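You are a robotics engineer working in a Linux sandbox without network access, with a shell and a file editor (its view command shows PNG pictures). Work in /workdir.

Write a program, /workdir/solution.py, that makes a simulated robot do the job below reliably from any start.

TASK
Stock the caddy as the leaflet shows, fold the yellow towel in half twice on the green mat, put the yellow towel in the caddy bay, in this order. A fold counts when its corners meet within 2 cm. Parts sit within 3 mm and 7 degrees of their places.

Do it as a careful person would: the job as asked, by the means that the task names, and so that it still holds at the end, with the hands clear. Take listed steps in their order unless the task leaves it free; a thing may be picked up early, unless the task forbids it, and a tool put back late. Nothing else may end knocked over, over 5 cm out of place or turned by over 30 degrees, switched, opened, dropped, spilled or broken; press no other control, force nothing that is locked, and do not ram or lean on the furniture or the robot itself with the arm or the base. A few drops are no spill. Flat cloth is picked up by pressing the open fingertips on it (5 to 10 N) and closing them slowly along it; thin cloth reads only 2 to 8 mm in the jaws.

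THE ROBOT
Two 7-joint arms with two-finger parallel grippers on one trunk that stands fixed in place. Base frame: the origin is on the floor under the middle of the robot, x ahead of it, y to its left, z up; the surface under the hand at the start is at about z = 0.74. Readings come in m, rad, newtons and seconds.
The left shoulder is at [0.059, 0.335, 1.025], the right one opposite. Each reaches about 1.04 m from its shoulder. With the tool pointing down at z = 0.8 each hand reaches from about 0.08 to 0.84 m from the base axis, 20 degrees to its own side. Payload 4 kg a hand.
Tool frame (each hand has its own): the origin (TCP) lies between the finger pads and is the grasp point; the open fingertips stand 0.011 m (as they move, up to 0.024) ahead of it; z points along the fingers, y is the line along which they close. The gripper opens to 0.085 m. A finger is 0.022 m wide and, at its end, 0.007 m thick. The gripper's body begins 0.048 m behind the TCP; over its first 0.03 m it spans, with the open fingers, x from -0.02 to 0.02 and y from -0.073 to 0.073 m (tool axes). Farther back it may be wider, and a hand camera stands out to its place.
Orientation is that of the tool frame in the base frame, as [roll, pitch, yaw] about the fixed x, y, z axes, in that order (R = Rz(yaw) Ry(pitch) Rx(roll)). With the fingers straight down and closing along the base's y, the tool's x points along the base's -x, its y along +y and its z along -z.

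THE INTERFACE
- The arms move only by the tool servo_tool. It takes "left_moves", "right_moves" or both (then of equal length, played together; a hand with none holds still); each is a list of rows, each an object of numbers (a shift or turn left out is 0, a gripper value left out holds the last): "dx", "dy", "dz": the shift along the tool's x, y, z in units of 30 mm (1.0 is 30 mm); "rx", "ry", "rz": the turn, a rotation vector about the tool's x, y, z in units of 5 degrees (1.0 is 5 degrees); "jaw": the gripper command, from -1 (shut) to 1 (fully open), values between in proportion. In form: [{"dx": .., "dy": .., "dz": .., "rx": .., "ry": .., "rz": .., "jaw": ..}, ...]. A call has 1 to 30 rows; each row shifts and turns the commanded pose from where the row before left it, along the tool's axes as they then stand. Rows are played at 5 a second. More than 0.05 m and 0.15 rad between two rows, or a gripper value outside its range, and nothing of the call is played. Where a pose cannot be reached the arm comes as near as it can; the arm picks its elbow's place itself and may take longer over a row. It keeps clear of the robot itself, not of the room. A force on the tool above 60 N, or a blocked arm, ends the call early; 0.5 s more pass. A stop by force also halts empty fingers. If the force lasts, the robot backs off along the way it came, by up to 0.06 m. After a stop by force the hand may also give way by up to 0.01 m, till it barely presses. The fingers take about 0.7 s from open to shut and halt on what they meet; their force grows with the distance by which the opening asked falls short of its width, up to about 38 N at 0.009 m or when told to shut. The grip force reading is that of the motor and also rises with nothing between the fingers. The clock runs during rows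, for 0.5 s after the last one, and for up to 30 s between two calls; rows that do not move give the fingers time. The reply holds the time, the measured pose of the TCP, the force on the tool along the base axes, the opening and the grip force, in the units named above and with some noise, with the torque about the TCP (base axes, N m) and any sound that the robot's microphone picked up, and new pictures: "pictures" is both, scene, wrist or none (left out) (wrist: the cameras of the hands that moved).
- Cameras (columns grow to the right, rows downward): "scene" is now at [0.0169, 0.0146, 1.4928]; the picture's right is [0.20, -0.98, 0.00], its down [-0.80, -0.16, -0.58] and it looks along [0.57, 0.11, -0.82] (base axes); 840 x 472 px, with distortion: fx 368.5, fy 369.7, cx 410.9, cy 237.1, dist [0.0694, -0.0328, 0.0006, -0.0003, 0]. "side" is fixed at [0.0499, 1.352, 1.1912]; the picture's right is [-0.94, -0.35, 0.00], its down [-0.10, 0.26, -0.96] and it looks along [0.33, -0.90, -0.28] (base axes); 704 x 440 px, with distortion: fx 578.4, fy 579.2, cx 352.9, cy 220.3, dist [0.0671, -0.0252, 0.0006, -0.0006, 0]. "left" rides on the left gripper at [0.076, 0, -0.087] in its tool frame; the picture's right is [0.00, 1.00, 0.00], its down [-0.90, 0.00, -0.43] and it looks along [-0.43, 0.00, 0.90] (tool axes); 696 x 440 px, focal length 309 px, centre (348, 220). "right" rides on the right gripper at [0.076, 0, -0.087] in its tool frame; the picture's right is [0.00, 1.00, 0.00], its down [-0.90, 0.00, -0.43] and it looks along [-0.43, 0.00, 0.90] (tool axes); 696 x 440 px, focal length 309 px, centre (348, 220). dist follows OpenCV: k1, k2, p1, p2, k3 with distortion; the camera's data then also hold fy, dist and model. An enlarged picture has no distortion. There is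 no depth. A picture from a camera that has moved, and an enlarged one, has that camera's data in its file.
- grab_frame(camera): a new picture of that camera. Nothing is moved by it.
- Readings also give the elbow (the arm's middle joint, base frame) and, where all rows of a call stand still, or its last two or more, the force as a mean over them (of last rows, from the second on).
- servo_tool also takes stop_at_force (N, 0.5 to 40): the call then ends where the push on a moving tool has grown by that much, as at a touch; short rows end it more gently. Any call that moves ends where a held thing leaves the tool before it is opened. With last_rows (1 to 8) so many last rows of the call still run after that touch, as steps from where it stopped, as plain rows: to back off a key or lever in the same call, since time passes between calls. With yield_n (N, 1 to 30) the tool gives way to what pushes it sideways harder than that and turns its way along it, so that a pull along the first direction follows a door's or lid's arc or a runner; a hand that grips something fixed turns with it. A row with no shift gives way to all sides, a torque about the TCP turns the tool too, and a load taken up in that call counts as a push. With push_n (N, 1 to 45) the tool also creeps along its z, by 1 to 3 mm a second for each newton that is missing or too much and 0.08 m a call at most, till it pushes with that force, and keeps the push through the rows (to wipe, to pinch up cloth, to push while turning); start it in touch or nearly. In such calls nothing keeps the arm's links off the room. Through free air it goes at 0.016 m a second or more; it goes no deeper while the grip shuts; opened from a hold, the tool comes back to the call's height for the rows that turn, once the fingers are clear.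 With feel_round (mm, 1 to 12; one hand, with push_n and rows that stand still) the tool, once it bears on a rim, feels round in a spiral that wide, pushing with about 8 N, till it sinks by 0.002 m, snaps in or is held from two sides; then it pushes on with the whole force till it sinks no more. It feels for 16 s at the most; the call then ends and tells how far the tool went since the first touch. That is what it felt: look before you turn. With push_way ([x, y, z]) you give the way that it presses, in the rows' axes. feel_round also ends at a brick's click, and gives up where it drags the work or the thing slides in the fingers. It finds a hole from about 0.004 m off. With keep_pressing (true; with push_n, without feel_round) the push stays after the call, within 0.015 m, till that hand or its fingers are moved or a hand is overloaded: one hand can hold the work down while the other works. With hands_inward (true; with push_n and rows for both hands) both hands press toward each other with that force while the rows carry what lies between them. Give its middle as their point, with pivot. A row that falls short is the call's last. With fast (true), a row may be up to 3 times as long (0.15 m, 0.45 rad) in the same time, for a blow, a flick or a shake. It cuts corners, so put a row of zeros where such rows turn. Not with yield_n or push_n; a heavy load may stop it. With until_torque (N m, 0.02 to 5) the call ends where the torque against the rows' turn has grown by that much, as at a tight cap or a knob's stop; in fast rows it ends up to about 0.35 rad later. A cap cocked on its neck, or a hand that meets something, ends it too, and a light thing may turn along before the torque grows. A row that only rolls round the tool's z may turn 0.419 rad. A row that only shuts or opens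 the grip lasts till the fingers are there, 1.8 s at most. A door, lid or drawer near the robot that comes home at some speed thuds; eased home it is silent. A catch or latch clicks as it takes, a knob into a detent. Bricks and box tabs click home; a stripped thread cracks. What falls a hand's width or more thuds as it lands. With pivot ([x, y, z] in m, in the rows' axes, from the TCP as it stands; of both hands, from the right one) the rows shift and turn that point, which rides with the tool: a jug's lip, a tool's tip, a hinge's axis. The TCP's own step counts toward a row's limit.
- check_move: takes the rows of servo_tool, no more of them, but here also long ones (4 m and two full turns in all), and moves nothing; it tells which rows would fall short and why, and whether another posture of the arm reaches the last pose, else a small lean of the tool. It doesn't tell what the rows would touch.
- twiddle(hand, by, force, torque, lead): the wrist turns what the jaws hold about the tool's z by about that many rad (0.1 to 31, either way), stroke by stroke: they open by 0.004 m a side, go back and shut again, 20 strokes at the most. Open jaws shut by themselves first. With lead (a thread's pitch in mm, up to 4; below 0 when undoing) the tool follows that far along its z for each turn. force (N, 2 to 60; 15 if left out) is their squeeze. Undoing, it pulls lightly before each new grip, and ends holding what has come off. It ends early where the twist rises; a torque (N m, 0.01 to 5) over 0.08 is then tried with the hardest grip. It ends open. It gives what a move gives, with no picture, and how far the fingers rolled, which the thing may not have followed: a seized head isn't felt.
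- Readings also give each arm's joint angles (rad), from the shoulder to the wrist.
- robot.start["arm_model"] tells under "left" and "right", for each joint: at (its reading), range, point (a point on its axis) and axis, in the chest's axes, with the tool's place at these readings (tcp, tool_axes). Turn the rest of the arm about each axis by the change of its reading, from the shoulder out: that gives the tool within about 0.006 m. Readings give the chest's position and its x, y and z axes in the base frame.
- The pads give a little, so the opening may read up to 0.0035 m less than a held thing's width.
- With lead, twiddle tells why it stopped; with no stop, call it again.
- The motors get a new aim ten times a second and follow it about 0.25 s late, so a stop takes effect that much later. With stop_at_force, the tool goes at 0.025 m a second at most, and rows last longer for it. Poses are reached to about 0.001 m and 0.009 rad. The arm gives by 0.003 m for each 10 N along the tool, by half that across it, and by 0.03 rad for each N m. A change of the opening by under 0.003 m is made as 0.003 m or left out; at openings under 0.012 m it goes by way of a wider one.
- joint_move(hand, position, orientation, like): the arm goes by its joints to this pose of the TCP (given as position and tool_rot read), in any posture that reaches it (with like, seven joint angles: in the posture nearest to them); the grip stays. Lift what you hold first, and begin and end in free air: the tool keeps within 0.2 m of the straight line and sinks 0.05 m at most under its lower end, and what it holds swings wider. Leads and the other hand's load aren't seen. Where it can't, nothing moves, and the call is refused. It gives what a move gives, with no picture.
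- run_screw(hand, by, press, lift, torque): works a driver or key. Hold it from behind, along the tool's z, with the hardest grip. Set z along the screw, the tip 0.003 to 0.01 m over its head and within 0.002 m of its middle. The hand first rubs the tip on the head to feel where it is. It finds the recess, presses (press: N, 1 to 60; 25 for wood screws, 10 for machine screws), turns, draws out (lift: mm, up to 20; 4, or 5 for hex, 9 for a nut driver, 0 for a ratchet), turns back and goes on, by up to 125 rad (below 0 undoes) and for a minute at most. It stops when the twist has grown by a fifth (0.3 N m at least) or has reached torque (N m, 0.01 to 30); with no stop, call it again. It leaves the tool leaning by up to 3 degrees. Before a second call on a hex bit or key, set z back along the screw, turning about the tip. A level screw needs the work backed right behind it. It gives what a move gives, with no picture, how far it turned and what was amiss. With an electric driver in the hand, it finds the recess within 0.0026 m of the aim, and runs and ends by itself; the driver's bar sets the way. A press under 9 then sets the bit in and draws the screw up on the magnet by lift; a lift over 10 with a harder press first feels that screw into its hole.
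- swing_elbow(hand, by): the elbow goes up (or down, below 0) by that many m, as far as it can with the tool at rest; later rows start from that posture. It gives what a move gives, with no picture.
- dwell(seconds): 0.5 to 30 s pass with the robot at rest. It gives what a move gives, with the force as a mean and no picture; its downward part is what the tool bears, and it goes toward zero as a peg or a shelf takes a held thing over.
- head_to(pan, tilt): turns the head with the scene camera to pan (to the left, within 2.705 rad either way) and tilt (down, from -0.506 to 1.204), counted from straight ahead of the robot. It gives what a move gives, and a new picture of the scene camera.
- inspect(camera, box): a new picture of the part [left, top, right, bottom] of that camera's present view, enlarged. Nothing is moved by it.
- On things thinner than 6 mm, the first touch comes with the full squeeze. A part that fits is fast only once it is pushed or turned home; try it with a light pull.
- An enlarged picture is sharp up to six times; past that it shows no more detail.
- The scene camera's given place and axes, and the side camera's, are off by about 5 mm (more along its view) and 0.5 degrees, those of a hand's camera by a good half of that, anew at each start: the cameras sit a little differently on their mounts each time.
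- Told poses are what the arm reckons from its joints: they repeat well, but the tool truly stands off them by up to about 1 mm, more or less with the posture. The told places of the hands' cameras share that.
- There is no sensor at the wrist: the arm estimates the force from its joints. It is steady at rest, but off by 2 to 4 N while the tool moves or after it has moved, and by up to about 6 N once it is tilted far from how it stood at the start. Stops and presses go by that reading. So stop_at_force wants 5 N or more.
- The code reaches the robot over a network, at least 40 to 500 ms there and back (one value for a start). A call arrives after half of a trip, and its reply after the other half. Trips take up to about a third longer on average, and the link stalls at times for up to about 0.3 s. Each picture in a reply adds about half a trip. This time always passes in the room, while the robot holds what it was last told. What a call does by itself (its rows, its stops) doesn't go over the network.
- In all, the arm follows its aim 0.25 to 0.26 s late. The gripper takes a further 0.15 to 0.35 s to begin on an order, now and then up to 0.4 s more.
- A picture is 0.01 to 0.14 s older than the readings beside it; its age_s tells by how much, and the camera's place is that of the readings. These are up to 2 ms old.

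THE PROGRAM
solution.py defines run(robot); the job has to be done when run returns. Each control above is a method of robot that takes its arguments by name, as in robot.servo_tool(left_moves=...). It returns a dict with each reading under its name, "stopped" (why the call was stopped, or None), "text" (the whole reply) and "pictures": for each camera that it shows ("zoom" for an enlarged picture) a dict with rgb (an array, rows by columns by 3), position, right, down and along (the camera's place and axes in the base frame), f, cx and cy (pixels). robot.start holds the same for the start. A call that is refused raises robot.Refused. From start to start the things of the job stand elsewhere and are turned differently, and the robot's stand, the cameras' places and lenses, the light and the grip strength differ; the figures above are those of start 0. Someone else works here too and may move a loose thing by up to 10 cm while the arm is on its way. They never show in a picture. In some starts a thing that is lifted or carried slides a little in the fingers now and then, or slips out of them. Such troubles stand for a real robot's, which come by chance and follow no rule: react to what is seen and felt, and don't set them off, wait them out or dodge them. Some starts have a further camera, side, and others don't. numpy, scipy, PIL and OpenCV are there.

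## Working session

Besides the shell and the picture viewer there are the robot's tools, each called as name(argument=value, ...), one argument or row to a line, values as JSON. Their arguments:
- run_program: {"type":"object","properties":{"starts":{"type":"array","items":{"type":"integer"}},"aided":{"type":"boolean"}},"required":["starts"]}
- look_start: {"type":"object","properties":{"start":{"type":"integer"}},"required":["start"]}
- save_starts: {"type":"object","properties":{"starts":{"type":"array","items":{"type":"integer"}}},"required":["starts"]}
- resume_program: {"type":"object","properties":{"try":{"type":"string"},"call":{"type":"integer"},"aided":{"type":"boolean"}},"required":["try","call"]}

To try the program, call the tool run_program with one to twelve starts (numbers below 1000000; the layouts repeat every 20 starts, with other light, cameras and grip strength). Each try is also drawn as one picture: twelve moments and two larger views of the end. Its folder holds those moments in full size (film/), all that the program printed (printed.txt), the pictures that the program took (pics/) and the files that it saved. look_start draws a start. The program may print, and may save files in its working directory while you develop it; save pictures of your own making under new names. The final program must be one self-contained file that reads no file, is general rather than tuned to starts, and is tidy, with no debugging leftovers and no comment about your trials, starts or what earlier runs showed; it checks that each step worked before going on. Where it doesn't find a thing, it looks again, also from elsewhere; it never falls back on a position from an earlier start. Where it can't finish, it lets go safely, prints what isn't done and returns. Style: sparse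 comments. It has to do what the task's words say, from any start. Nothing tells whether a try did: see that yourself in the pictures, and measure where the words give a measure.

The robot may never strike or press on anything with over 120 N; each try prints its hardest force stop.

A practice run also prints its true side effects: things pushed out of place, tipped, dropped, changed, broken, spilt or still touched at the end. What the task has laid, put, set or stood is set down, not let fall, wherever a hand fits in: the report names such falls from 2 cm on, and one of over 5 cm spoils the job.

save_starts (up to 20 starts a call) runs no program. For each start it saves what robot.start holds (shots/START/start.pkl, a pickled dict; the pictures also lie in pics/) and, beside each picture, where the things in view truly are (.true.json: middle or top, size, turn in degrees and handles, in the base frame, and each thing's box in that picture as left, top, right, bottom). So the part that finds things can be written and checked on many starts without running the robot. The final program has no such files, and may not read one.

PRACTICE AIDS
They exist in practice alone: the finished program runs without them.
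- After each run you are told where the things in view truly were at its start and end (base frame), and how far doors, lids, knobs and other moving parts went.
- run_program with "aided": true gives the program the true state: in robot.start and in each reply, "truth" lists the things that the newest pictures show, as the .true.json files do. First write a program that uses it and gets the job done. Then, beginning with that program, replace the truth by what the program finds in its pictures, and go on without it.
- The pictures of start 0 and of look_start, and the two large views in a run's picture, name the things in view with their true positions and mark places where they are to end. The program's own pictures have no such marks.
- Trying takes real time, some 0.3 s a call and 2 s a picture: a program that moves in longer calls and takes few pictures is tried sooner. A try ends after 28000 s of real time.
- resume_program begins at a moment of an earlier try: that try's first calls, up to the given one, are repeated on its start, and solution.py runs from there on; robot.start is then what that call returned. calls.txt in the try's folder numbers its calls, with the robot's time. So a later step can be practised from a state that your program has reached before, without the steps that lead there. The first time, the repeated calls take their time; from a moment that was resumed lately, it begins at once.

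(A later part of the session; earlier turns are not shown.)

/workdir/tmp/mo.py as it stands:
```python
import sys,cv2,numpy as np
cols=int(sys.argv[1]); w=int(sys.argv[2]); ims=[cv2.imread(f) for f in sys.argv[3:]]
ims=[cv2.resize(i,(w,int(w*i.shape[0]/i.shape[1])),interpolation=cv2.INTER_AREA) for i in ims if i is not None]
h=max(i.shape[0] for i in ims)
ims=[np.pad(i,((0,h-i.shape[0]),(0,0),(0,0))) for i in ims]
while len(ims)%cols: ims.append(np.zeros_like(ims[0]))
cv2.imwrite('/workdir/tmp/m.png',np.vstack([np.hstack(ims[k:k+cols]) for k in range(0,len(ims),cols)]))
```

```bash
cd /workdir && for s in 2 5 8 9 10; do echo "--- $s"; awk '/verdict/{buf=""} {buf=buf"\n"$0} /gaps in bay/{print buf; buf=""} ' runs/092_start$s/log.txt | grep -v "^===\|aims\|^$" | cut -c1-200; done; awk '/strip/{f=1} f' runs/092_start9/log.txt | head -24 | cut -c1-220
```

```text
--- 2
   verdict [] true 7
   strip [(3.45, -0.05), (-4.41, 0.45), (3.45, -0.3)]
   edge [-1, -4, 12] [-6, 3, 3] [ 1.5 -1.1  6.4] 0.0384
   edge [-1, -4, 16] [-7, 2, 3] [ 1.7 -1.6  6. ] 0.0336
   gaps drawn [((0, 3), [-6, -11, 8]), ((1, 2), [-5, 12, 12])]
   down [2.2] [6.8] [-0.05]
   width 0.0016
   gaps back [((0, 3), [-6, -10, 6]), ((1, 2), [-4, 7, 14])]
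   centre right moved [-1, 0] edge 297
   down [4.4] [8.0] [-0.3]
   pinched line [0.0051]
   gaps both [((0, 3), [-6, -11, 7]), ((1, 2), [-5, 6, 11])]
   widths [0.0016, 0.0029]
   gaps hanging max 32 [(0, [0, 0, 29]), (1, [-4, -3, 31]), (2, [2, -21, 36]), (3, [-3, 10, 40])]
   gaps laid max 22 [(2, [0, 0, 1]), (0, [15, -5, 4]), (1, [1, -1, 4]), (3, [9, -12, 17])]
   gaps fold2 max 21 [(2, [0, 0, 1]), (0, [13, -4, 4]), (1, [0, 0, 4]), (3, [7, -11, 18])]
   gaps now max 21 [(2, [0, 0, 1]), (0, [13, -4, 4]), (1, [0, 0, 4]), (3, [7, -11, 18])]
   ext mat X open [85, 85] X closed [84, 84] Y far [77, 78] Y near [77, 79]
   square [157, 171] depth 4
   square top [-1, -11] tips 2 all 11 tip [-6, -6]
   take [(3.12, 0.0), (3.12, -0.45)]
   toe moved [6, -1]
   toe moved [3, 2]
   rest [(4.8, 3.5, 6.3), (4.6, 2.0, 5.0)]
   pinched [0.0064, 0.0035]
   gaps clamped max 17 [(2, [0, 0, 1]), (1, [2, 0, 3]), (0, [12, -3, 4]), (3, [1, -8, 16])]
   gaps over max 17 [(2, [0, 0, 1]), (0, [11, -5, 3]), (1, [3, -1, 3]), (3, [3, -11, 13])]
   gaps down max 19 [(2, [0, 0, 3]), (1, [3, -2, 8]), (0, [5, -3, 9]), (3, [-2, -10, 19])]
   gaps in bay max 18 [(2, [0, 0, 3]), (1, [3, -1, 7]), (0, [5, -2, 9]), (3, [-2, -9, 18])]
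--- 5
   verdict [] true 8
   strip [(3.35, -0.05), (-1.36, 0.6), (3.35, -0.2)]
   edge [-4, -3, 12] [-4, -5, 3] [0.  4.4 4.5] 0.0371
   gaps drawn [((2, 1), [2, -2, 1]), ((0, 3), [-6, 10, 13])]
   down [2.3] [7.8] [-0.05]
   width 0.0023
   gaps back [((2, 1), [2, -2, 1]), ((0, 3), [-6, 9, 12])]
   centre right moved [1, -1] edge 290
   down [3.3] [7.2] [-0.2]
   pinched line [0.0035]
   gaps both [((2, 1), [4, -4, 2]), ((0, 3), [-6, 9, 12])]
   widths [0.0023, 0.0035]
   gaps hanging max 42 [(0, [0, 0, 33]), (1, [-1, 9, 41]), (2, [-1, 10, 42]), (3, [-5, -32, 46])]
   gaps laid max 15 [(3, [0, 0, 1]), (0, [4, 1, 3]), (2, [12, -7, 7]), (1, [6, -3, 11])]
   gaps fold2 max 14 [(3, [0, 0, 1]), (0, [4, 1, 2]), (2, [7, -4, 12]), (1, [4, -2, 13])]
   gaps now max 14 [(3, [0, 0, 1]), (0, [4, 1, 2]), (2, [7, -4, 12]), (1, [4, -2, 13])]
   ext mat X open [84, 84] X closed [84, 84] Y far [77, 77] Y near [79, 78]
   square [159, 169] depth 5
   square top [-4, -2] tips 6 all 6 tip [-6, -4]
   take [(3.09, 0.05), (3.09, -0.3)]
   toe moved [5, -3]
   toe moved [5, -1]
   rest [(4.9, 3.5, 6.0), (4.5, 2.4, 4.9)]
   pinched [0.0061, 0.0032]
   gaps clamped max 16 [(3, [0, 0, 1]), (0, [5, 2, 3]), (2, [-8, 2, 7]), (1, [6, -3, 13])]
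   gaps over max 17 [(3, [0, 0, 1]), (0, [6, -2, 3]), (2, [-7, -9, 10]), (1, [8, -11, 12])]
   gaps down max 19 [(3, [0, 0, 3]), (0, [7, -2, 8]), (2, [-11, -4, 11]), (1, [5, -10, 18])]
   gaps in bay max 20 [(3, [0, 0, 3]), (0, [7, -2, 8]), (2, [-12, -5, 12]), (1, [4, -10, 18])]
--- 8
   verdict [] true 10
   strip [(3.58, -0.05), (-1.13, -0.6), (3.58, -0.2)]
   edge [-1, -2, 12] [-7, 6, 3] [ 0.6 -1.6  6.8] 0.0384
   gaps drawn [((2, 1), [-5, -10, 10]), ((3, 0), [-8, 11, 19])]
   down [2.2] [6.8] [-0.05]
   width 0.0024
   gaps back [((2, 1), [-6, -9, 12]), ((3, 0), [-8, 11, 19])]
   centre right moved [0, 1] edge 286
   down [3.5] [7.1] [-0.2]
   pinched line [0.0057]
   gaps both [((2, 1), [-6, -8, 11]), ((3, 0), [-12, 10, 21])]
   widths [0.0024, 0.0024]
   gaps hanging max 51 [(2, [0, 0, 34]), (3, [3, -3, 38]), (0, [0, -42, 44]), (1, [1, 9, 48])]
   gaps laid max 20 [(0, [0, 0, 1]), (3, [-1, 2, 9]), (2, [3, 0, 12]), (1, [-7, -3, 20])]
   gaps fold2 max 21 [(0, [0, 0, 1]), (3, [-3, 4, 9]), (2, [1, 2, 11]), (1, [-9, -1, 20])]
   gaps now max 21 [(0, [0, 0, 1]), (3, [-3, 4, 9]), (2, [1, 2, 11]), (1, [-9, -1, 20])]
   ext mat X open [83, 84] X closed [83, 84] Y far [76, 77] Y near [78, 78]
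   square [157, 170] depth 3
   square top [-8, -3] tips 2 all 9 tip [-4, -2]
   take [(3.14, 0.0), (-0.0, 0.3)]
   toe moved [4, -2]
   toe moved [4, 1]
   rest [(4.9, 3.7, 4.0), (4.6, 2.3, 3.4)]
   pinched [0.0069, 0.0036]
   gaps clamped max 21 [(0, [0, 0, 1]), (3, [-1, 3, 9]), (2, [3, 1, 12]), (1, [-10, 0, 19])]
   gaps over max 20 [(0, [0, 0, 1]), (3, [0, 1, 8]), (2, [3, -1, 10]), (1, [-10, -3, 18])]
   gaps down max 23 [(0, [0, 0, 3]), (3, [-1, 1, 14]), (2, [2, -1, 18]), (1, [-14, -1, 21])]
   gaps in bay max 22 [(0, [0, 0, 3]), (3, [0, 1, 14]), (2, [3, -1, 17]), (1, [-13, -1, 21])]
--- 9
--- 10
   verdict [] true 3
   strip [(3.59, -0.05), (-4.27, 0.45), (3.59, -0.2)]
   edge [-2, -2, 12] [-6, 3, 3] [ 0.4 -1.2  6. ] 0.038
   gaps drawn [((3, 0), [1, -5, 2]), ((2, 1), [0, 7, 2])]
   down [2.9] [6.5] [-0.05]
   width 0.0023
   gaps back [((3, 0), [1, -3, 5]), ((2, 1), [1, 6, 2])]
   centre right moved [1, 2] edge 293
   down [3.5] [6.3] [-0.2]
   pinched line [0.002]
   gaps both [((3, 0), [-2, -2, 3]), ((2, 1), [-1, 5, 2])]
   widths [0.0023, 0.002]
   gaps hanging max 39 [(3, [0, 0, 32]), (2, [-3, -5, 32]), (1, [-7, -7, 36]), (0, [-1, 32, 40])]
   gaps laid max 17 [(3, [0, 0, 1]), (1, [0, -17, 3]), (2, [-3, -14, 4]), (0, [-2, -6, 7])]
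   gaps fold2 max 16 [(3, [0, 0, 1]), (1, [0, -16, 3]), (2, [-3, -13, 4]), (0, [-7, -4, 7])]
   gaps now max 16 [(3, [0, 0, 1]), (1, [0, -16, 3]), (2, [-3, -13, 4]), (0, [-7, -4, 7])]
   ext mat X open [88, 88] X closed [82, 83] Y far [75, 78] Y near [77, 79]
   square [156, 178] depth 4
   square top [-7, -1] tips 2 all 8 tip [-3, -2]
   take [(3.14, 0.0), (-0.0, 0.3)]
   toe moved [4, 1]
   toe moved [3, -1]
   rest [(5.5, 4.3, 5.6), (4.3, 2.3, 4.2)]
   pinched [0.0101, 0.0076]
   gaps clamped max 16 [(3, [0, 0, 2]), (1, [-4, -12, 3]), (2, [-5, -10, 4]), (0, [-12, 1, 6])]
   gaps over max 17 [(1, [0, 0, 3]), (2, [-1, -2, 4]), (0, [-11, 3, 6]), (3, [6, 0, 6])]
   gaps down max 20 [(1, [0, 0, 6]), (0, [-12, 7, 7]), (2, [2, -2, 7]), (3, [7, 0, 9])]
   gaps in bay max 20 [(1, [0, 0, 6]), (0, [-12, 6, 7]), (2, [2, -3, 7]), (3, [7, -1, 9])]
   strip [(3.35, -0.05), (-1.36, 0.6), (3.35, -0.2)]
   aims {'left': [(-149, 13), (146, 7), (152, 8), (-139, 10)], 'right': [(-111, 149), (-117, -145), (-117, -152), (-114, 139)]} [(3.35, -0.05), (-1.36, 0.6)]
   edge [-9, -9, 12] [-3, -8, 3] [1.3 1.9 8.9] 0.0385
   gaps drawn [((1, 2), [-3, 3, 8]), ((0, 3), [1, 11, 0])]
   down [2.9] [7.6] [-0.05]
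   width 0.0021
   gaps back [((1, 2), [10, -17, 12]), ((3, 0), [-12, -31, 2])]
   centre right moved [-1, 3] edge 297
   down [3.9] [9.0] [-0.2]
   pinched line [0.0029]
   gaps both [((1, 2), [8, -17, 15]), ((3, 0), [-11, -27, 2])]
   widths [0.0021, 0.0029]
   gaps hanging [((2, 3), [-22, -27, 3]), ((1, 0), [63, -106, 4])]
   gaps laid [((3, 2), [2, 10, 8]), ((0, 1), [15, -94, 11])]
   gaps fold2 [((3, 2), [2, 8, 8]), ((0, 1), [18, -98, 3])]
=== 11 427.4 folds 2 area 0.36 box [195, 216] short [51, 2, 3, 20] stray 25 0.33 [[529, 157, 743], [431, 175, 746], [577, 126, 756], [569, 124, 748]]
   gaps now [((3, 2), [2, 8, 8]), ((0, 1), [18, -98, 3])]
   ext mat X open [112, 103] X closed [88, 91] Y far [98, 92] Y near [92, 99]
   square [195, 216] depth 37
   square top [-35, 10] tips 63 all 91 tip [-22, 1]
   down [2.6] [8.7] [0.0]
   pinched [0.0021]
=== 12 458.5 folds 0 area 0.44 box [155, 393] short [24, 101, 1, 10] stray 41 0.43 [[417, 2, 743], [439, 110, 743], [609, 325, 743], [491, 180, 744]]
   best 0.181 (array([1., 0.]), np.False_)
```

```bash
cd /workdir && ls runs/092_start9 | head -60; python3 tmp/mo.py 3 600 runs/092_start9/zh10_1.jpg runs/092_start9/zh10_1r.jpg runs/092_start9/zh10_3.jpg runs/092_start5/zh*_1.jpg runs/092_start5/zh*_1r.jpg runs/092_start5/zh*_3.jpg
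```

```text
calls.txt
cz11.jpg
cz11.pkl
film
film.png
it00.jpg
it01.jpg
it02.jpg
it03.jpg
it04.jpg
it05.jpg
it06.jpg
it07.jpg
it08.jpg
it09.jpg
it10.jpg
it11.jpg
it12.jpg
it13.jpg
log.txt
ly10_01.jpg
ly10_02.jpg
ly11_03.jpg
pics
printed.txt
solution.py
zh10_1.jpg
zh10_1r.jpg
zh10_3.jpg
zh10_c.jpg
```

View /workdir/tmp/m.png

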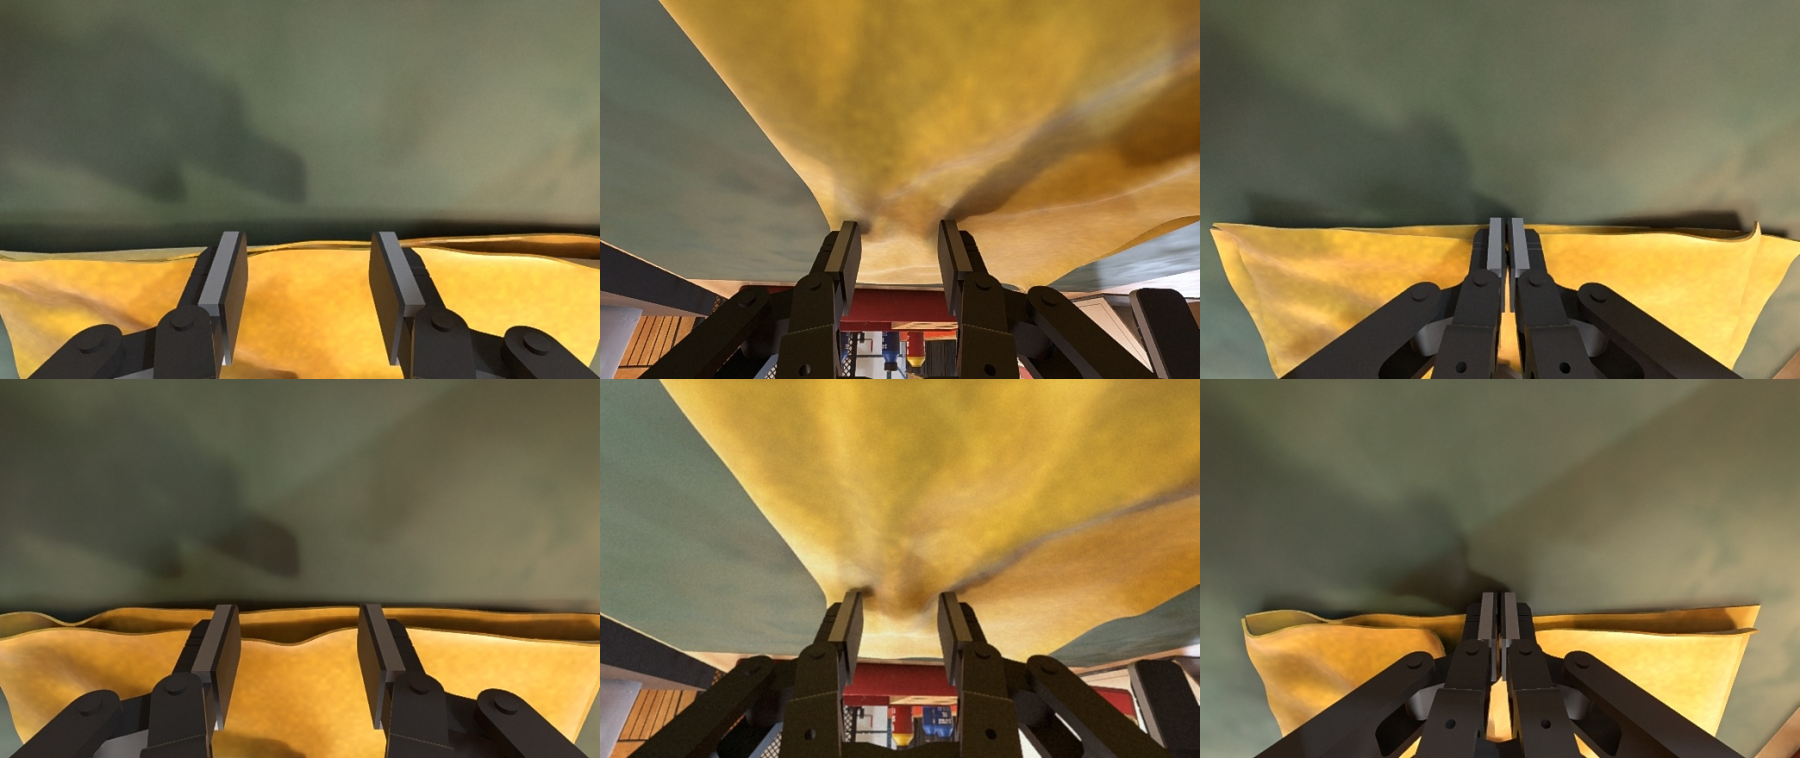

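```bash
cd /workdir && for s in 0 1 2 3 4 5 6 7 8 9 10 11; do grep -B12 "verdict" runs/092_start$s/log.txt | grep -E "gaps now|half|verdict|^  \* " | cut -c1-140 | sed "s/^/$s /" ; done
```

```text
0   *  1.02 [302, 331] stray 10 nr3 r7 z1 s6 | fr2 r1 z15 s2 | fl1 r14 z1 s9 | nl0 r6 z3 s5
0    gaps now [((3, 2), [-5, -4, 5]), ((0, 1), [-11, 4, 2])]
0    half top [-1, -3] tip [-14, -1] tips 9
0    half top [-1, -8] tip [-8, -3] tips 2
0    verdict [] true 12
1   *  1.01 [304, 331] stray 12 nr2 r5 z1 s7 | fr3 r15 z20 s3 | fl0 r3 z1 s0 | nl1 r7 z7 s6
1    gaps now [((2, 3), [13, -8, 15]), ((1, 0), [0, 1, 3])]
1    half top [1, -19] tip [-13, 0] tips 13
1    half top [-2, -1] tip [-10, -2] tips 2
1    verdict 1 true 15
2   *  1.02 [299, 333] stray 6 nr1 r3 z1 s2 | fr2 r2 z13 s4 | fl3 r7 z6 s3 | nl0 r5 z1 s5
2    gaps now [((1, 2), [-15, -14, 11]), ((0, 3), [-12, 5, 6])]
2    half top [-11, -1] tip [-7, -14] tips 22
2    half top [0, -10] tip [-8, -2] tips 2
2    verdict [] true 21
2   *  1.03 [303, 328] stray 9 nr1 r3 z12 s1 | fr2 r4 z7 s2 | fl3 r13 z6 s9 | nl0 r10 z10 s1
2    gaps now [((1, 2), [3, 0, 11]), ((0, 3), [-7, 1, 8])]
2    half top [-2, -1] tip [-7, -1] tips 2
2    half top [-8, -2] tip [-7, -3] tips 2
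2    verdict [] true 7
3   *  0.99 [299, 331] stray 13 nr0 r7 z1 s8 | fr1 r9 z15 s3 | fl2 r2 z14 s1 | nl3 r2 z2 s2
3    gaps now [((0, 1), [7, -5, 9]), ((3, 2), [0, -8, 17])]
3    half top [0, -8] tip [-9, 1] tips 2
3    half top [-3, -9] tip [-13, 0] tips 9
3    verdict [] true 9
3   *  1.02 [300, 330] stray 4 nr1 r7 z1 s5 | fr0 r8 z10 s5 | fl3 r1 z1 s4 | nl2 r0 z3 s0
3    gaps now [((1, 0), [6, 0, 1]), ((3, 2), [3, 31, 7])]
3    half top [-2, -5] tip [-4, -1] tips 8
3    half top [-27, -13] tip [-10, -12] tips 2
3    verdict 1 true 31
3   *  1.01 [300, 330] stray 11 nr0 r3 z1 s2 | fr1 r8 z7 s6 | fl2 r9 z12 s6 | nl3 r8 z10 s2
3    gaps now [((1, 0), [22, 26, 5]), ((3, 2), [-13, 2, 13])]
3    half top [-27, -15] tip [-8, -10] tips 2
3    half top [-6, -7] tip [-8, 0] tips 2
3    verdict 1 true 34
4   *  1.03 [301, 330] stray 4 nr1 r4 z1 s6 | fr0 r1 z8 s1 | fl3 r4 z14 s2 | nl2 r3 z1 s4
4    gaps now [((1, 0), [-2, 0, 11]), ((2, 3), [-4, -2, 6])]
4    half top [-4, -2] tip [-8, -1] tips 2
4    half top [-1, -5] tip [-7, 0] tips 2
4    verdict [] true 4
4   *  1.02 [298, 331] stray 4 nr0 r4 z6 s1 | fr1 r3 z1 s6 | fl2 r8 z14 s4 | nl3 r2 z1 s3
4    gaps now [((0, 1), [4, 0, 4]), ((3, 2), [0, 0, 6])]
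4    half top [-2, -1] tip [-5, -3] tips 4
4    half top [-2, -2] tip [-10, 0] tips 2
4    verdict [] true 4
5   *  1.00 [303, 324] stray 6 nr0 r4 z2 s6 | fr3 r9 z12 s2 | fl2 r16 z6 s9 | nl1 r8 z1 s7
5    gaps now [((0, 3), [6, -6, 13]), ((2, 1), [-4, 1, 2])]
5    half top [-3, -3] tip [-7, -2] tips 4
5    half top [-2, -6] tip [-9, -8] tips 6
5    verdict [] true 8
7   *  1.04 [304, 331] stray 4 nr2 r4 z1 s5 | fr3 r13 z10 s6 | fl0 r16 z15 s1 | nl1 r1 z1 s3
7    gaps now [((2, 3), [3, -7, 9]), ((1, 0), [-5, -1, 10])]
7    half top [-2, -1] tip [-7, -3] tips 4
7    half top [3, -8] tip [-12, -1] tips 12
7    verdict [] true 8
7   *  1.04 [304, 334] stray 6 nr2 r3 z1 s5 | fr3 r16 z14 s5 | fl0 r11 z14 s2 | nl1 r9 z1 s8
7    gaps now [((2, 3), [3, -12, 4]), ((1, 0), [-1, -4, 6])]
7    half top [-1, -10] tip [-8, 3] tips 2
7    half top [-2, -12] tip [-12, -3] tips 7
7    verdict [] true 12
8   *  1.00 [297, 331] stray 5 nr3 r9 z15 s6 | fr0 r25 z21 s3 | fl1 r10 z12 s6 | nl2 r5 z1 s8
8    gaps now [((3, 0), [3, -9, 19]), ((2, 1), [-10, 0, 11])]
8    half top [-2, -10] tip [-8, -11] tips 2
8    half top [-5, -5] tip [-11, -3] tips 2
8    verdict [] true 10
9   *  1.00 [300, 329] stray 13 nr0 r5 z1 s6 | fr3 r12 z5 s9 | fl2 r14 z6 s3 | nl1 r1 z6 s1
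9    gaps now [((0, 3), [10, 1, 0]), ((1, 2), [6, -2, 6])]
9    half top [-6, -1] tip [-6, 2] tips 2
9    half top [-2, -10] tip [-4, 0] tips 2
9    verdict [] true 10
10   *  1.04 [304, 329] stray 7 nr2 r6 z-1 s8 | fr1 r5 z1 s5 | fl0 r4 z1 s4 | nl3 r2 z7 s3
10    gaps now [((2, 1), [0, 3, 1]), ((3, 0), [-2, 2, 2])]
10    half top [-1, -1] tip [-5, -4] tips 2
10    half top [-2, -2] tip [-5, -2] tips 6
10    verdict [] true 3
11   *  1.03 [303, 332] stray 7 nr1 r8 z1 s7 | fr0 r8 z17 s2 | fl3 r10 z9 s7 | nl2 r5 z1 s5
11    gaps now [((1, 0), [-4, -7, 8]), ((2, 3), [-7, -8, 10])]
11    half top [-7, 2] tip [-9, -5] tips 9
11    half top [-1, -6] tip [-11, -3] tips 2
11    verdict [] true 11
11   *  1.04 [301, 331] stray 6 nr1 r12 z1 s6 | fr0 r6 z9 s4 | fl3 r5 z1 s9 | nl2 r4 z13 s2
11    gaps now [((1, 0), [-4, 1, 5]), ((2, 3), [-7, 4, 0])]
11    half top [-1, -4] tip [-8, 1] tips 0
11    half top [-1, -8] tip [-9, -3] tips 2
11    verdict [] true 8
```

```bash
cd /workdir && for s in 0 1 2 3 4 5 6 7 8 9 10 11; do echo "-- $s"; grep -E "^  \* |lane|ironed|best|centre left" runs/092_start$s/log.txt | cut -c1-110 | awk '/\*/{printf "\n%s",$0; next} /lane/{printf " L%s",$2; next} /ironed/{printf "i"; next} /best/{printf " FLIP"; next} /centre left/{printf " FOLD"}' ; echo; done
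```

```text
-- 0
 FLIP FLIP FLIP FLIP
  *  0.92 [300, 327] stray 30 nr2 r13 z1 s13 | fr3 r6 z16 s3 | fl0 r31 z2 s12 | nl1 r21 z15 s11 L38i L33 L14
  *  0.94 [300, 328] stray 22 nr2 r14 z1 s14 | fr3 r6 z16 s3 | fl0 r24 z2 s13 | nl1 r14 z13 s6 L33 L14 FLIP
  *  1.02 [302, 331] stray 10 nr3 r7 z1 s6 | fr2 r1 z15 s2 | fl1 r14 z1 s9 | nl0 r6 z3 s5 FOLD FLIP
  *  0.93 [273, 330] stray 10 nr2 r17 z14 s1 | fr3 r8 z9 s7 | fl0 r3 z1 s6 | nl1 r34 z5 s2 L28i L31i
  *  0.94 [277, 331] stray 8 nr2 r18 z16 s4 | fr3 r9 z9 s7 | fl0 r3 z1 s6 | nl1 r34 z3 s2 FLIP
  *  1.01 [297, 332] stray 9 nr3 r15 z11 s11 | fr2 r15 z1 s12 | fl1 r8 z1 s10 | nl0 r9 z15 s6 L14i L16 L14i
  *  0.99 [292, 332] stray 7 nr3 r13 z1 s7 | fr2 r5 z-1 s8 | fl1 r9 z1 s11 | nl0 r11 z15 s9 FLIP
  *  1.02 [301, 330] stray 8 nr2 r9 z6 s5 | fr3 r13 z12 s9 | fl0 r12 z1 s2 | nl1 r9 z8 s8
-- 1
 FLIP FLIP FLIP
  *  0.95 [301, 320] stray 9 nr0 r15 z33 s0 | fr3 r10 z1 s9 | fl2 r11 z10 s8 | nl1 r17 z3 s12 L36i L27i
  *  0.97 [301, 327] stray 18 nr0 r20 z3 s2 | fr3 r11 z1 s8 | fl2 r10 z10 s8 | nl1 r10 z2 s3 L25i
  *  0.97 [301, 327] stray 19 nr0 r21 z3 s3 | fr3 r10 z1 s8 | fl2 r10 z10 s7 | nl1 r10 z2 s4 FLIP
  *  0.96 [302, 325] stray 13 nr2 r8 z1 s10 | fr3 r28 z12 s13 | fl0 r12 z6 s4 | nl1 r12 z13 s9 L36i L16
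  *  0.96 [297, 324] stray 11 nr2 r9 z1 s11 | fr3 r20 z18 s8 | fl0 r9 z7 s6 | nl1 r13 z12 s10 L14 FLIP
  *  1.02 [302, 327] stray 11 nr3 r25 z1 s13 | fr2 r6 z13 s1 | fl1 r4 z6 s4 | nl0 r4 z11 s7 L10i
  *  1.02 [301, 327] stray 11 nr3 r24 z1 s13 | fr2 r4 z13 s1 | fl1 r4 z5 s4 | nl0 r5 z11 s6 FLIP
  *  1.01 [304, 331] stray 12 nr2 r5 z1 s7 | fr3 r15 z20 s3 | fl0 r3 z1 s0 | nl1 r7 z7 s6 FOLD FLIP
  *  0.93 [272, 329] stray 7 nr3 r32 z16 s1 | fr2 r15 z11 s9 | fl1 r8 z7 s4 | nl0 r27 z3 s0 L29i L31i
  *  1.03 [300, 329] stray 11 nr3 r30 z1 s15 | fr2 r15 z11 s8 | fl1 r7 z7 s5 | nl0 r5 z6 s1 L17i
  *  0.98 [301, 325] stray 22 nr3 r52 z9 s34 | fr2 r12 z11 s7 | fl1 r8 z7 s7 | nl0 r11 z6 s3 L10 L22 FLIP
  *  1.01 [297, 330] stray 13 nr3 r26 z19 s20 | fr0 r5 z1 s2 | fl1 r3 z3 s4 | nl2 r3 z1 s7
-- 2
 FLIP
  *  0.95 [286, 330] stray 35 nr2 r2 z1 s4 | fr1 r4 z1 s3 | fl0 r105 z9 s51 | nl3 r23 z22 s13 L32i
  *  0.96 [290, 330] stray 34 nr2 r3 z1 s5 | fr1 r4 z1 s4 | fl0 r102 z10 s47 | nl3 r7 z13 s2 FLIP
  *  1.02 [299, 333] stray 6 nr1 r3 z1 s2 | fr2 r2 z13 s4 | fl3 r7 z6 s3 | nl0 r5 z1 s5 FOLD
  *  0.93 [302, 305] stray 16 nr2 r17 z13 s2 | fr1 r24 z1 s21 | fl0 r8 z3 s7 | nl3 r25 z12 s2 L25i L28i L31i
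  *  1.01 [300, 329] stray 13 nr2 r2 z1 s4 | fr1 r21 z1 s17 | fl0 r9 z3 s8 | nl3 r15 z1 s8 L11i
  *  1.02 [301, 330] stray 13 nr2 r2 z2 s4 | fr1 r19 z1 s17 | fl0 r10 z3 s9 | nl3 r17 z1 s11 FLIP
  *  1.01 [303, 326] stray 9 nr1 r15 z19 s12 | fr2 r4 z6 s2 | fl3 r12 z7 s9 | nl0 r7 z12 s1 L24i
  *  1.02 [303, 328] stray 11 nr1 r5 z12 s3 | fr2 r4 z6 s2 | fl3 r14 z7 s10 | nl0 r13 z12 s2 L10i
  *  1.03 [303, 328] stray 9 nr1 r3 z12 s1 | fr2 r4 z7 s2 | fl3 r13 z6 s9 | nl0 r10 z10 s1 FOLD
-- 3
 FLIP FLIP FLIP FLIP FLIP
  *  0.98 [300, 332] stray 17 nr1 r10 z1 s8 | fr0 r10 z11 s0 | fl3 r20 z5 s5 | nl2 r5 z1 s5 L22i
  *  0.98 [299, 331] stray 18 nr1 r10 z1 s8 | fr0 r11 z11 s1 | fl3 r16 z4 s4 | nl2 r5 z1 s5 FLIP
  *  0.99 [299, 331] stray 13 nr0 r7 z1 s8 | fr1 r9 z15 s3 | fl2 r2 z14 s1 | nl3 r2 z2 s2 FOLD FLIP
  *  1.02 [300, 330] stray 4 nr1 r7 z1 s5 | fr0 r8 z10 s5 | fl3 r1 z1 s4 | nl2 r0 z3 s0 FOLD
  *  0.93 [273, 331] stray 6 nr0 r16 z18 s0 | fr1 r5 z6 s4 | fl2 r8 z11 s6 | nl3 r28 z3 s1 L29i L29i
  *  1.01 [300, 330] stray 11 nr0 r3 z1 s2 | fr1 r8 z7 s6 | fl2 r9 z12 s6 | nl3 r8 z10 s2 FOLD
  *  0.91 [273, 331] stray 4 nr1 r25 z15 s3 | fr0 r11 z11 s6 | fl3 r3 z1 s6 | nl2 r26 z3 s0
-- 4
 FLIP FLIP
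  *  0.99 [296, 324] stray 10 nr3 r16 z1 s14 | fr0 r0 z5 s2 | fl1 r12 z1 s13 | nl2 r3 z10 s1 L15i L24i
  *  0.99 [297, 327] stray 11 nr3 r24 z1 s14 | fr0 r2 z5 s3 | fl1 r10 z1 s12 | nl2 r4 z8 s2 L17 FLIP
  *  1.01 [305, 327] stray 10 nr1 r14 z15 s13 | fr0 r4 z7 s1 | fl3 r21 z21 s8 | nl2 r3 z1 s4 L18i
  *  1.01 [303, 326] stray 11 nr1 r14 z15 s13 | fr0 r3 z2 s2 | fl3 r21 z21 s8 | nl2 r3 z1 s4 FLIP
  *  1.00 [299, 328] stray 11 nr0 r6 z6 s7 | fr1 r11 z1 s5 | fl2 r2 z14 s0 | nl3 r10 z1 s10 L16i
  *  1.00 [300, 328] stray 12 nr0 r6 z6 s6 | fr1 r11 z1 s7 | fl2 r2 z14 s1 | nl3 r9 z1 s10 FLIP
  *  1.03 [301, 330] stray 4 nr1 r4 z1 s6 | fr0 r1 z8 s1 | fl3 r4 z14 s2 | nl2 r3 z1 s4 FOLD FLIP
  *  0.93 [272, 336] stray 9 nr0 r15 z15 s6 | fr1 r3 z1 s6 | fl2 r9 z14 s5 | nl3 r26 z17 s1 L30i L33i
  *  1.02 [298, 331] stray 4 nr0 r4 z6 s1 | fr1 r3 z1 s6 | fl2 r8 z14 s4 | nl3 r2 z1 s3 FOLD FLIP
-- 5
 FLIP FLIP
  *  1.00 [303, 324] stray 6 nr0 r4 z2 s6 | fr3 r9 z12 s2 | fl2 r16 z6 s9 | nl1 r8 z1 s7 FOLD
-- 6
 FLIP FLIP
  *  0.97 [293, 336] stray 14 nr0 r35 z2 s11 | fr3 r15 z1 s16 | fl2 r1 z12 s2 | nl1 r2 z1 s4 L40i L11i
  *  0.97 [296, 334] stray 9 nr0 r43 z1 s10 | fr3 r12 z1 s13 | fl2 r2 z12 s2 | nl1 r2 z1 s4 FLIP
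  *  0.95 [296, 331] stray 12 nr0 r48 z1 s14 | fr3 r12 z1 s13 | fl2 r11 z6 s2 | nl1 r8 z1 s7 L14i
  *  0.95 [298, 330] stray 10 nr0 r48 z1 s13 | fr3 r15 z1 s17 | fl2 r10 z7 s4 | nl1 r7 z1 s7 FLIP
  *  0.99 [300, 327] stray 18 nr3 r17 z12 s7 | fr0 r8 z9 s7 | fl1 r7 z8 s5 | nl2 r19 z7 s1 L11i L16i
  *  1.00 [298, 331] stray 18 nr3 r16 z15 s5 | fr0 r9 z9 s7 | fl1 r7 z8 s5 | nl2 r17 z6 s0 L11i
  *  1.00 [299, 331] stray 18 nr3 r15 z15 s6 | fr0 r8 z9 s7 | fl1 r7 z8 s6 | nl2 r17 z6 s0 FLIP
  *  1.00 [302, 329] stray 14 nr0 r21 z11 s3 | fr3 r27 z1 s16 | fl2 r3 z5 s3 | nl1 r11 z1 s11 L10i L18i
  *  1.00 [301, 328] stray 17 nr0 r23 z12 s5 | fr3 r26 z1 s15 | fl2 r6 z5 s5 | nl1 r6 z1 s6 L13i
  *  0.97 [298, 330] stray 32 nr0 r37 z5 s3 | fr3 r25 z1 s14 | fl2 r6 z5 s6 | nl1 r5 z1 s6 FLIP
  *  0.99 [299, 331] stray 19 nr0 r7 z6 s6 | fr1 r21 z22 s14 | fl2 r25 z7 s8 | nl3 r23 z17 s15 L20i L16
  *  1.00 [300, 332] stray 21 nr0 r6 z6 s6 | fr1 r21 z22 s14 | fl2 r25 z7 s7 | nl3 r22 z17 s14 L16 FLIP
  *  1.02 [303, 330] stray 14 nr1 r21 z1 s16 | fr0 r4 z15 s1 | fl3 r21 z1 s7 | nl2 r7 z5 s6 L17i
  *  1.02 [303, 330] stray 13 nr1 r22 z1 s17 | fr0 r4 z15 s1 | fl3 r16 z1 s4 | nl2 r6 z5 s6 FLIP
  *  1.01 [303, 332] stray 9 nr0 r6 z3 s5 | fr1 r17 z19 s10 | fl2 r6 z14 s3 | nl3 r13 z11 s9
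-- 7
 FLIP
  *  0.99 [300, 330] stray 23 nr3 r16 z6 s16 | fr2 r18 z22 s4 | fl1 r7 z14 s1 | nl0 r5 z1 s7 L14i L12i
  *  0.99 [301, 329] stray 21 nr3 r16 z6 s17 | fr2 r15 z12 s8 | fl1 r3 z11 s1 | nl0 r5 z1 s6 L16i
  *  1.00 [302, 330] stray 20 nr3 r12 z1 s11 | fr2 r15 z12 s6 | fl1 r3 z11 s1 | nl0 r5 z1 s6 FLIP
  *  1.04 [304, 331] stray 4 nr2 r4 z1 s5 | fr3 r13 z10 s6 | fl0 r16 z15 s1 | nl1 r1 z1 s3 FOLD FLIP FLIP FLIP FLIP
  *  1.03 [302, 334] stray 9 nr3 r20 z1 s13 | fr2 r7 z13 s3 | fl1 r19 z14 s7 | nl0 r5 z1 s7 L13i
  *  1.04 [303, 334] stray 9 nr3 r20 z1 s13 | fr2 r6 z13 s4 | fl1 r10 z15 s0 | nl0 r5 z1 s8 FLIP
  *  1.04 [304, 334] stray 6 nr2 r3 z1 s5 | fr3 r16 z14 s5 | fl0 r11 z14 s2 | nl1 r9 z1 s8 FOLD FLIP
-- 8
 FLIP FLIP FLIP FLIP
  *  1.03 [303, 330] stray 10 nr2 r19 z1 s14 | fr3 r9 z10 s3 | fl0 r3 z11 s1 | nl1 r6 z8 s7 L17i
  *  1.01 [295, 336] stray 7 nr2 r24 z1 s10 | fr3 r8 z10 s2 | fl0 r8 z11 s2 | nl1 r2 z6 s3 L12i
  *  1.01 [294, 339] stray 8 nr2 r25 z1 s11 | fr3 r7 z6 s4 | fl0 r9 z11 s3 | nl1 r1 z6 s3 FLIP
  *  1.04 [300, 332] stray 8 nr3 r16 z1 s11 | fr2 r19 z18 s8 | fl1 r9 z14 s2 | nl0 r2 z1 s5 FLIP
  *  1.00 [297, 331] stray 5 nr3 r9 z15 s6 | fr0 r25 z21 s3 | fl1 r10 z12 s6 | nl2 r5 z1 s8 FOLD
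-- 9
 FLIP FLIP FLIP FLIP FLIP FLIP
  *  0.97 [301, 328] stray 26 nr3 r4 z4 s4 | fr0 r19 z15 s2 | fl1 r16 z8 s5 | nl2 r2 z6 s3 L10i L22i
  *  0.98 [299, 329] stray 24 nr3 r3 z4 s4 | fr0 r20 z14 s2 | fl1 r13 z4 s4 | nl2 r2 z7 s3 FLIP
  *  1.00 [300, 329] stray 13 nr0 r5 z1 s6 | fr3 r12 z5 s9 | fl2 r14 z6 s3 | nl1 r1 z6 s1 FOLD FLIP
-- 10
 FLIP
  *  0.92 [299, 312] stray 8 nr2 r42 z4 s1 | fr1 r3 z1 s5 | fl0 r4 z1 s4 | nl3 r7 z14 s7 L21i
  *  1.04 [304, 329] stray 7 nr2 r6 z-1 s8 | fr1 r5 z1 s5 | fl0 r4 z1 s4 | nl3 r2 z7 s3 FOLD
-- 11
 FLIP FLIP FLIP FLIP
  *  1.00 [300, 329] stray 14 nr0 r12 z1 s9 | fr1 r31 z17 s17 | fl2 r21 z1 s4 | nl3 r14 z4 s14 L17i L18i
  *  1.00 [303, 330] stray 15 nr0 r11 z1 s9 | fr1 r16 z20 s7 | fl2 r21 z1 s5 | nl3 r14 z4 s14 FLIP
  *  1.03 [303, 332] stray 7 nr1 r8 z1 s7 | fr0 r8 z17 s2 | fl3 r10 z9 s7 | nl2 r5 z1 s5 FOLD FLIP
  *  0.93 [299, 331] stray 27 nr0 r27 z1 s1 | fr1 r20 z17 s12 | fl2 r5 z1 s7 | nl3 r20 z7 s1 L22i L17i L30i
  *  1.01 [303, 330] stray 9 nr0 r11 z1 s3 | fr1 r17 z18 s11 | fl2 r6 z1 s8 | nl3 r5 z8 s2 FLIP
  *  1.04 [301, 331] stray 6 nr1 r12 z1 s6 | fr0 r6 z9 s4 | fl3 r5 z1 s9 | nl2 r4 z13 s2 FOLD FLIP
```

```bash
cd /workdir && grep -E -B9 -A1 "gaps fold1" runs/092_start3/log.txt | cut -c1-260; grep -E -B9 -A1 "gaps fold1" runs/092_start2/log.txt | head -12 | cut -c1-260; ls runs/092_start3/it*
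```

```text
   down [0.8, 1.0] [5.8, 5.6] [0.0, 0.0]
   pinched [0.0019, 0.0067]
=== 8 296.6 folds 0 area 0.99 box [299, 331] short [2, 8, 3, 1] stray 13 0.95 [[376, 100, 743], [667, 109, 757], [676, 415, 756], [394, 428, 744]]
  *  0.99 [299, 331] stray 13 nr0 r7 z1 s8 | fr1 r9 z15 s3 | fl2 r2 z14 s1 | nl3 r2 z2 s2
   centre left moved [9, 0] edge 291
   centre right moved [10, 1] edge 297
   aims {'left': [(-148, -307), (142, -282), (134, 24), (-148, 21)], 'right': [(-149, -29), (141, -4), (133, 302), (-149, 300)]} [(-1.63, 0.0), (-1.63, 0.0)]
   down [1.7, 1.9] [6.2, 6.7] [0.0, 0.0]
   pinched line [0.0024, 0.0024]
   gaps fold1 [((3, 2), [-7, 3, 17]), ((0, 1), [-2, 8, 9])]
=== 9 329.1 folds 1 area 0.52 box [155, 334] short [10, 2, 1, 6] stray 7 0.51 [[606, 137, 751], [601, 144, 760], [463, 435, 762], [471, 435, 745]]
--
      > 353.2 stopped in row 1 (left hand): the force on the tool changed by as much as was asked
   taut 309
=== 11 372.5 folds 0 area 1.02 box [300, 330] short [4, 0, 5, 5] stray 4 0.98 [[621, 113, 752], [330, 118, 743], [325, 430, 745], [612, 440, 743]]
  *  1.02 [300, 330] stray 4 nr1 r7 z1 s5 | fr0 r8 z10 s5 | fl3 r1 z1 s4 | nl2 r0 z3 s0
   centre left moved [5, 0] edge 289
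   centre right moved [0, 0] edge 301
   aims {'left': [(136, -307), (-155, -292), (-149, 20), (138, 20)], 'right': [(141, -25), (-149, -10), (-144, 302), (144, 302)]} [(-1.54, 0.0), (-1.54, 0.0)]
   down [1.8, 1.7] [6.5, 7.8] [0.0, 0.0]
   pinched line [0.0029, 0.0019]
   gaps fold1 [((3, 2), [29, -10, 7]), ((1, 0), [3, 5, 1])]
=== 12 405.8 folds 1 area 0.54 box [165, 338] short [15, 1, 2, 2] stray 12 0.52 [[602, 142, 755], [602, 136, 754], [486, 437, 751], [455, 434, 744]]
--
   lane 29 [-136, -158] [-1.  -0.3] 52 0
   ironed left 1.2 5.8 0.0
=== 14 476.1 folds 0 area 1.01 box [300, 330] short [2, 2, 6, 6] stray 11 0.97 [[320, 115, 743], [611, 110, 749], [613, 434, 754], [326, 428, 752]]
  *  1.01 [300, 330] stray 11 nr0 r3 z1 s2 | fr1 r8 z7 s6 | fl2 r9 z12 s6 | nl3 r8 z10 s2
   centre left moved [-6, 0] edge 304
   centre right moved [2, 1] edge 291
   aims {'left': [(-144, -302), (147, -300), (141, 24), (-146, 11)], 'right': [(-152, -21), (139, -18), (133, 305), (-154, 292)]} [(-1.6, 0.0), (-1.6, 0.0)]
   down [1.7, 1.8] [7.9, 8.8] [0.0, 0.0]
   pinched line [0.0024, 0.0024]
   gaps fold1 [((3, 2), [-4, -13, 13]), ((1, 0), [33, 9, 5])]
=== 15 509.1 folds 1 area 0.54 box [165, 338] short [7, 2, 1, 13] stray 12 0.52 [[613, 148, 752], [587, 126, 747], [468, 427, 756], [466, 440, 743]]
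   down [0.9, 0.7] [3.6, 5.0] [0.0, 0.0]
   pinched [0.0072, 0.0024]
=== 4 145.7 folds 0 area 1.02 box [299, 333] short [3, 5, 2, 4] stray 6 0.98 [[450, 358, 743], [458, 61, 743], [779, 74, 755], [777, 355, 748]]
  *  1.02 [299, 333] stray 6 nr1 r3 z1 s2 | fr2 r2 z13 s4 | fl3 r7 z6 s3 | nl0 r5 z1 s5
   centre left moved [5, 2] edge 330
   centre right moved [5, 0] edge 331
   aims {'left': [(-168, 22), (-166, -275), (155, -268), (159, 13)], 'right': [(-168, 271), (-166, -26), (155, -19), (159, 262)]} [(1.59, 0.0), (-1.55, 0.0)]
   down [1.9, 1.5] [6.9, 6.1] [0.0, 0.0]
   pinched line [0.0032, 0.0024]
   gaps fold1 [((0, 3), [1, -13, 6]), ((1, 2), [-18, -10, 11])]
=== 5 177.4 folds 1 area 0.54 box [170, 313] short [8, 1, 6, 15] stray 11 0.52 [[580, 367, 744], [668, 82, 743], [654, 67, 754], [585, 355, 750]]
--
runs/092_start3/it00.jpg
runs/092_start3/it01.jpg
runs/092_start3/it02.jpg
runs/092_start3/it03.jpg
runs/092_start3/it04.jpg
runs/092_start3/it05.jpg
runs/092_start3/it06.jpg
runs/092_start3/it07.jpg
runs/092_start3/it08.jpg
runs/092_start3/it09.jpg
runs/092_start3/it10.jpg
runs/092_start3/it11.jpg
runs/092_start3/it12.jpg
runs/092_start3/it13.jpg
runs/092_start3/it14.jpg
runs/092_start3/it15.jpg
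runs/092_start3/it16.jpg
```

```bash
cd /workdir && python3 tmp/mo.py 4 440 runs/092_start3/it11.jpg runs/092_start3/it12.jpg runs/092_start3/it14.jpg runs/092_start3/it15.jpg runs/092_start2/it04.jpg runs/092_start2/it05.jpg runs/092_start1/it11.jpg runs/092_start1/it12.jpg
```

```text
(no output)
```

View /workdir/tmp/m.png

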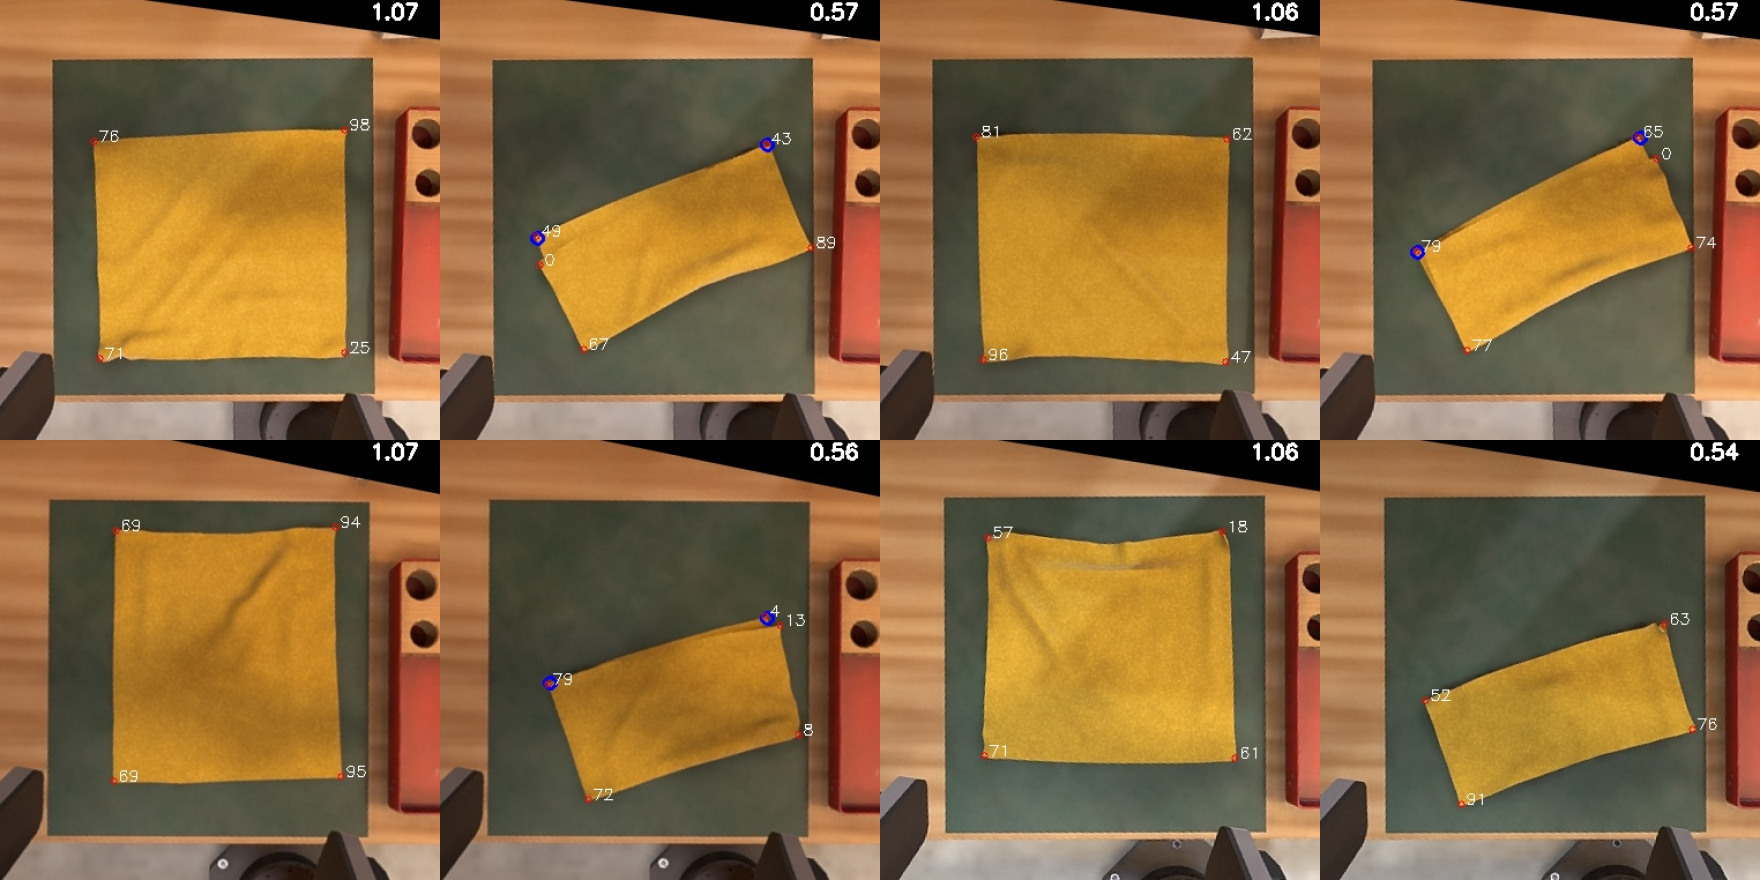

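```bash
cd /workdir && for s in 0 1 2 3 4 5 6 7 8 9 10 11; do grep -n -E "LOST|NOT THERE|NO TIP|  > " runs/092_start$s/log.txt | grep -v "as much as was asked" | cut -c1-330 | sed "s/^/$s /"; done; tail -12 runs/092_start11/log.txt | cut -c1-250
```

```text
0 20:      > 180.0 right hand out of reach, approached as far as the arm can: row 1 (row 1: joint 4 at its end (1 is at the shoulder); short by 0.011 m and 0.14 rad)
0 21:      > 181.7 right hand out of reach, approached as far as the arm can: row 2 (row 2: joint 4 at its end (1 is at the shoulder); short by 0.005 m and 0.0 rad)
1 27:      > 193.3 stopped in row 3 (left hand): the held thing left the tool
1 91:      > 468.5 stopped in row 9 (right hand): the held thing left the tool
2 60:      > 318.1 stopped in row 3 (left hand): the held thing left the tool
11 61:      > 366.2 stopped in row 3 (left hand): the held thing left the tool
11 84:      > 465.6 stopped in row 2 (left hand): the held thing left the tool
11 85:LOST False [0.0, 0.0023] [([313, 413, 1136], [1, -41, 0], array([ 1.9, -0.9, -1.7]), (1.5751464268071436, array([0., 0.])), (1.5705966352329044, array([ 0.00159164, -0.00500032]))), ([313, 56, 1136], [1, 42, -1], array([-1. ,  1.2, -1.5]), (-1.5710385473383521, array([0., 0.])), (-1.5675890609311418, array([-0.00359904,  0.00
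   best 0.281 (array([-1., -0.]), np.False_)
   down [3.6, 2.3] [7.2, 7.3] [0.0, 0.0]
   pinched [0.0029, 0.0023]
      > 465.6 stopped in row 2 (left hand): the held thing left the tool
LOST False [0.0, 0.0023] [([313, 413, 1136], [1, -41, 0], array([ 1.9, -0.9, -1.7]), (1.5751464268071436, array([0., 0.])), (1.5705966352329044, array([ 0.00159164, -0.00500032]))), ([313, 56, 1136], [1, 42, -1], array([-1. ,  1.2, -1.5]), (-1.571038
left_position: [0.3131, 0.413, 1.1361]
left_tool_rot: [-3.14, -0.005, -1.571]
left_force: [1.9, -0.9, -1.7]
left_wrist_torque: [0.09, 0.21, -0.15]
left_gripper_width: 0.0
left_grasp_force
=== 15 481.9 folds 0 area 0.42 box [132, 409] short [7, 101, 25, 26] stray 38 0.41 [[655, 38, 743], [419, 4, 742], [271, 65, 752], [415, 47, 751]]
```

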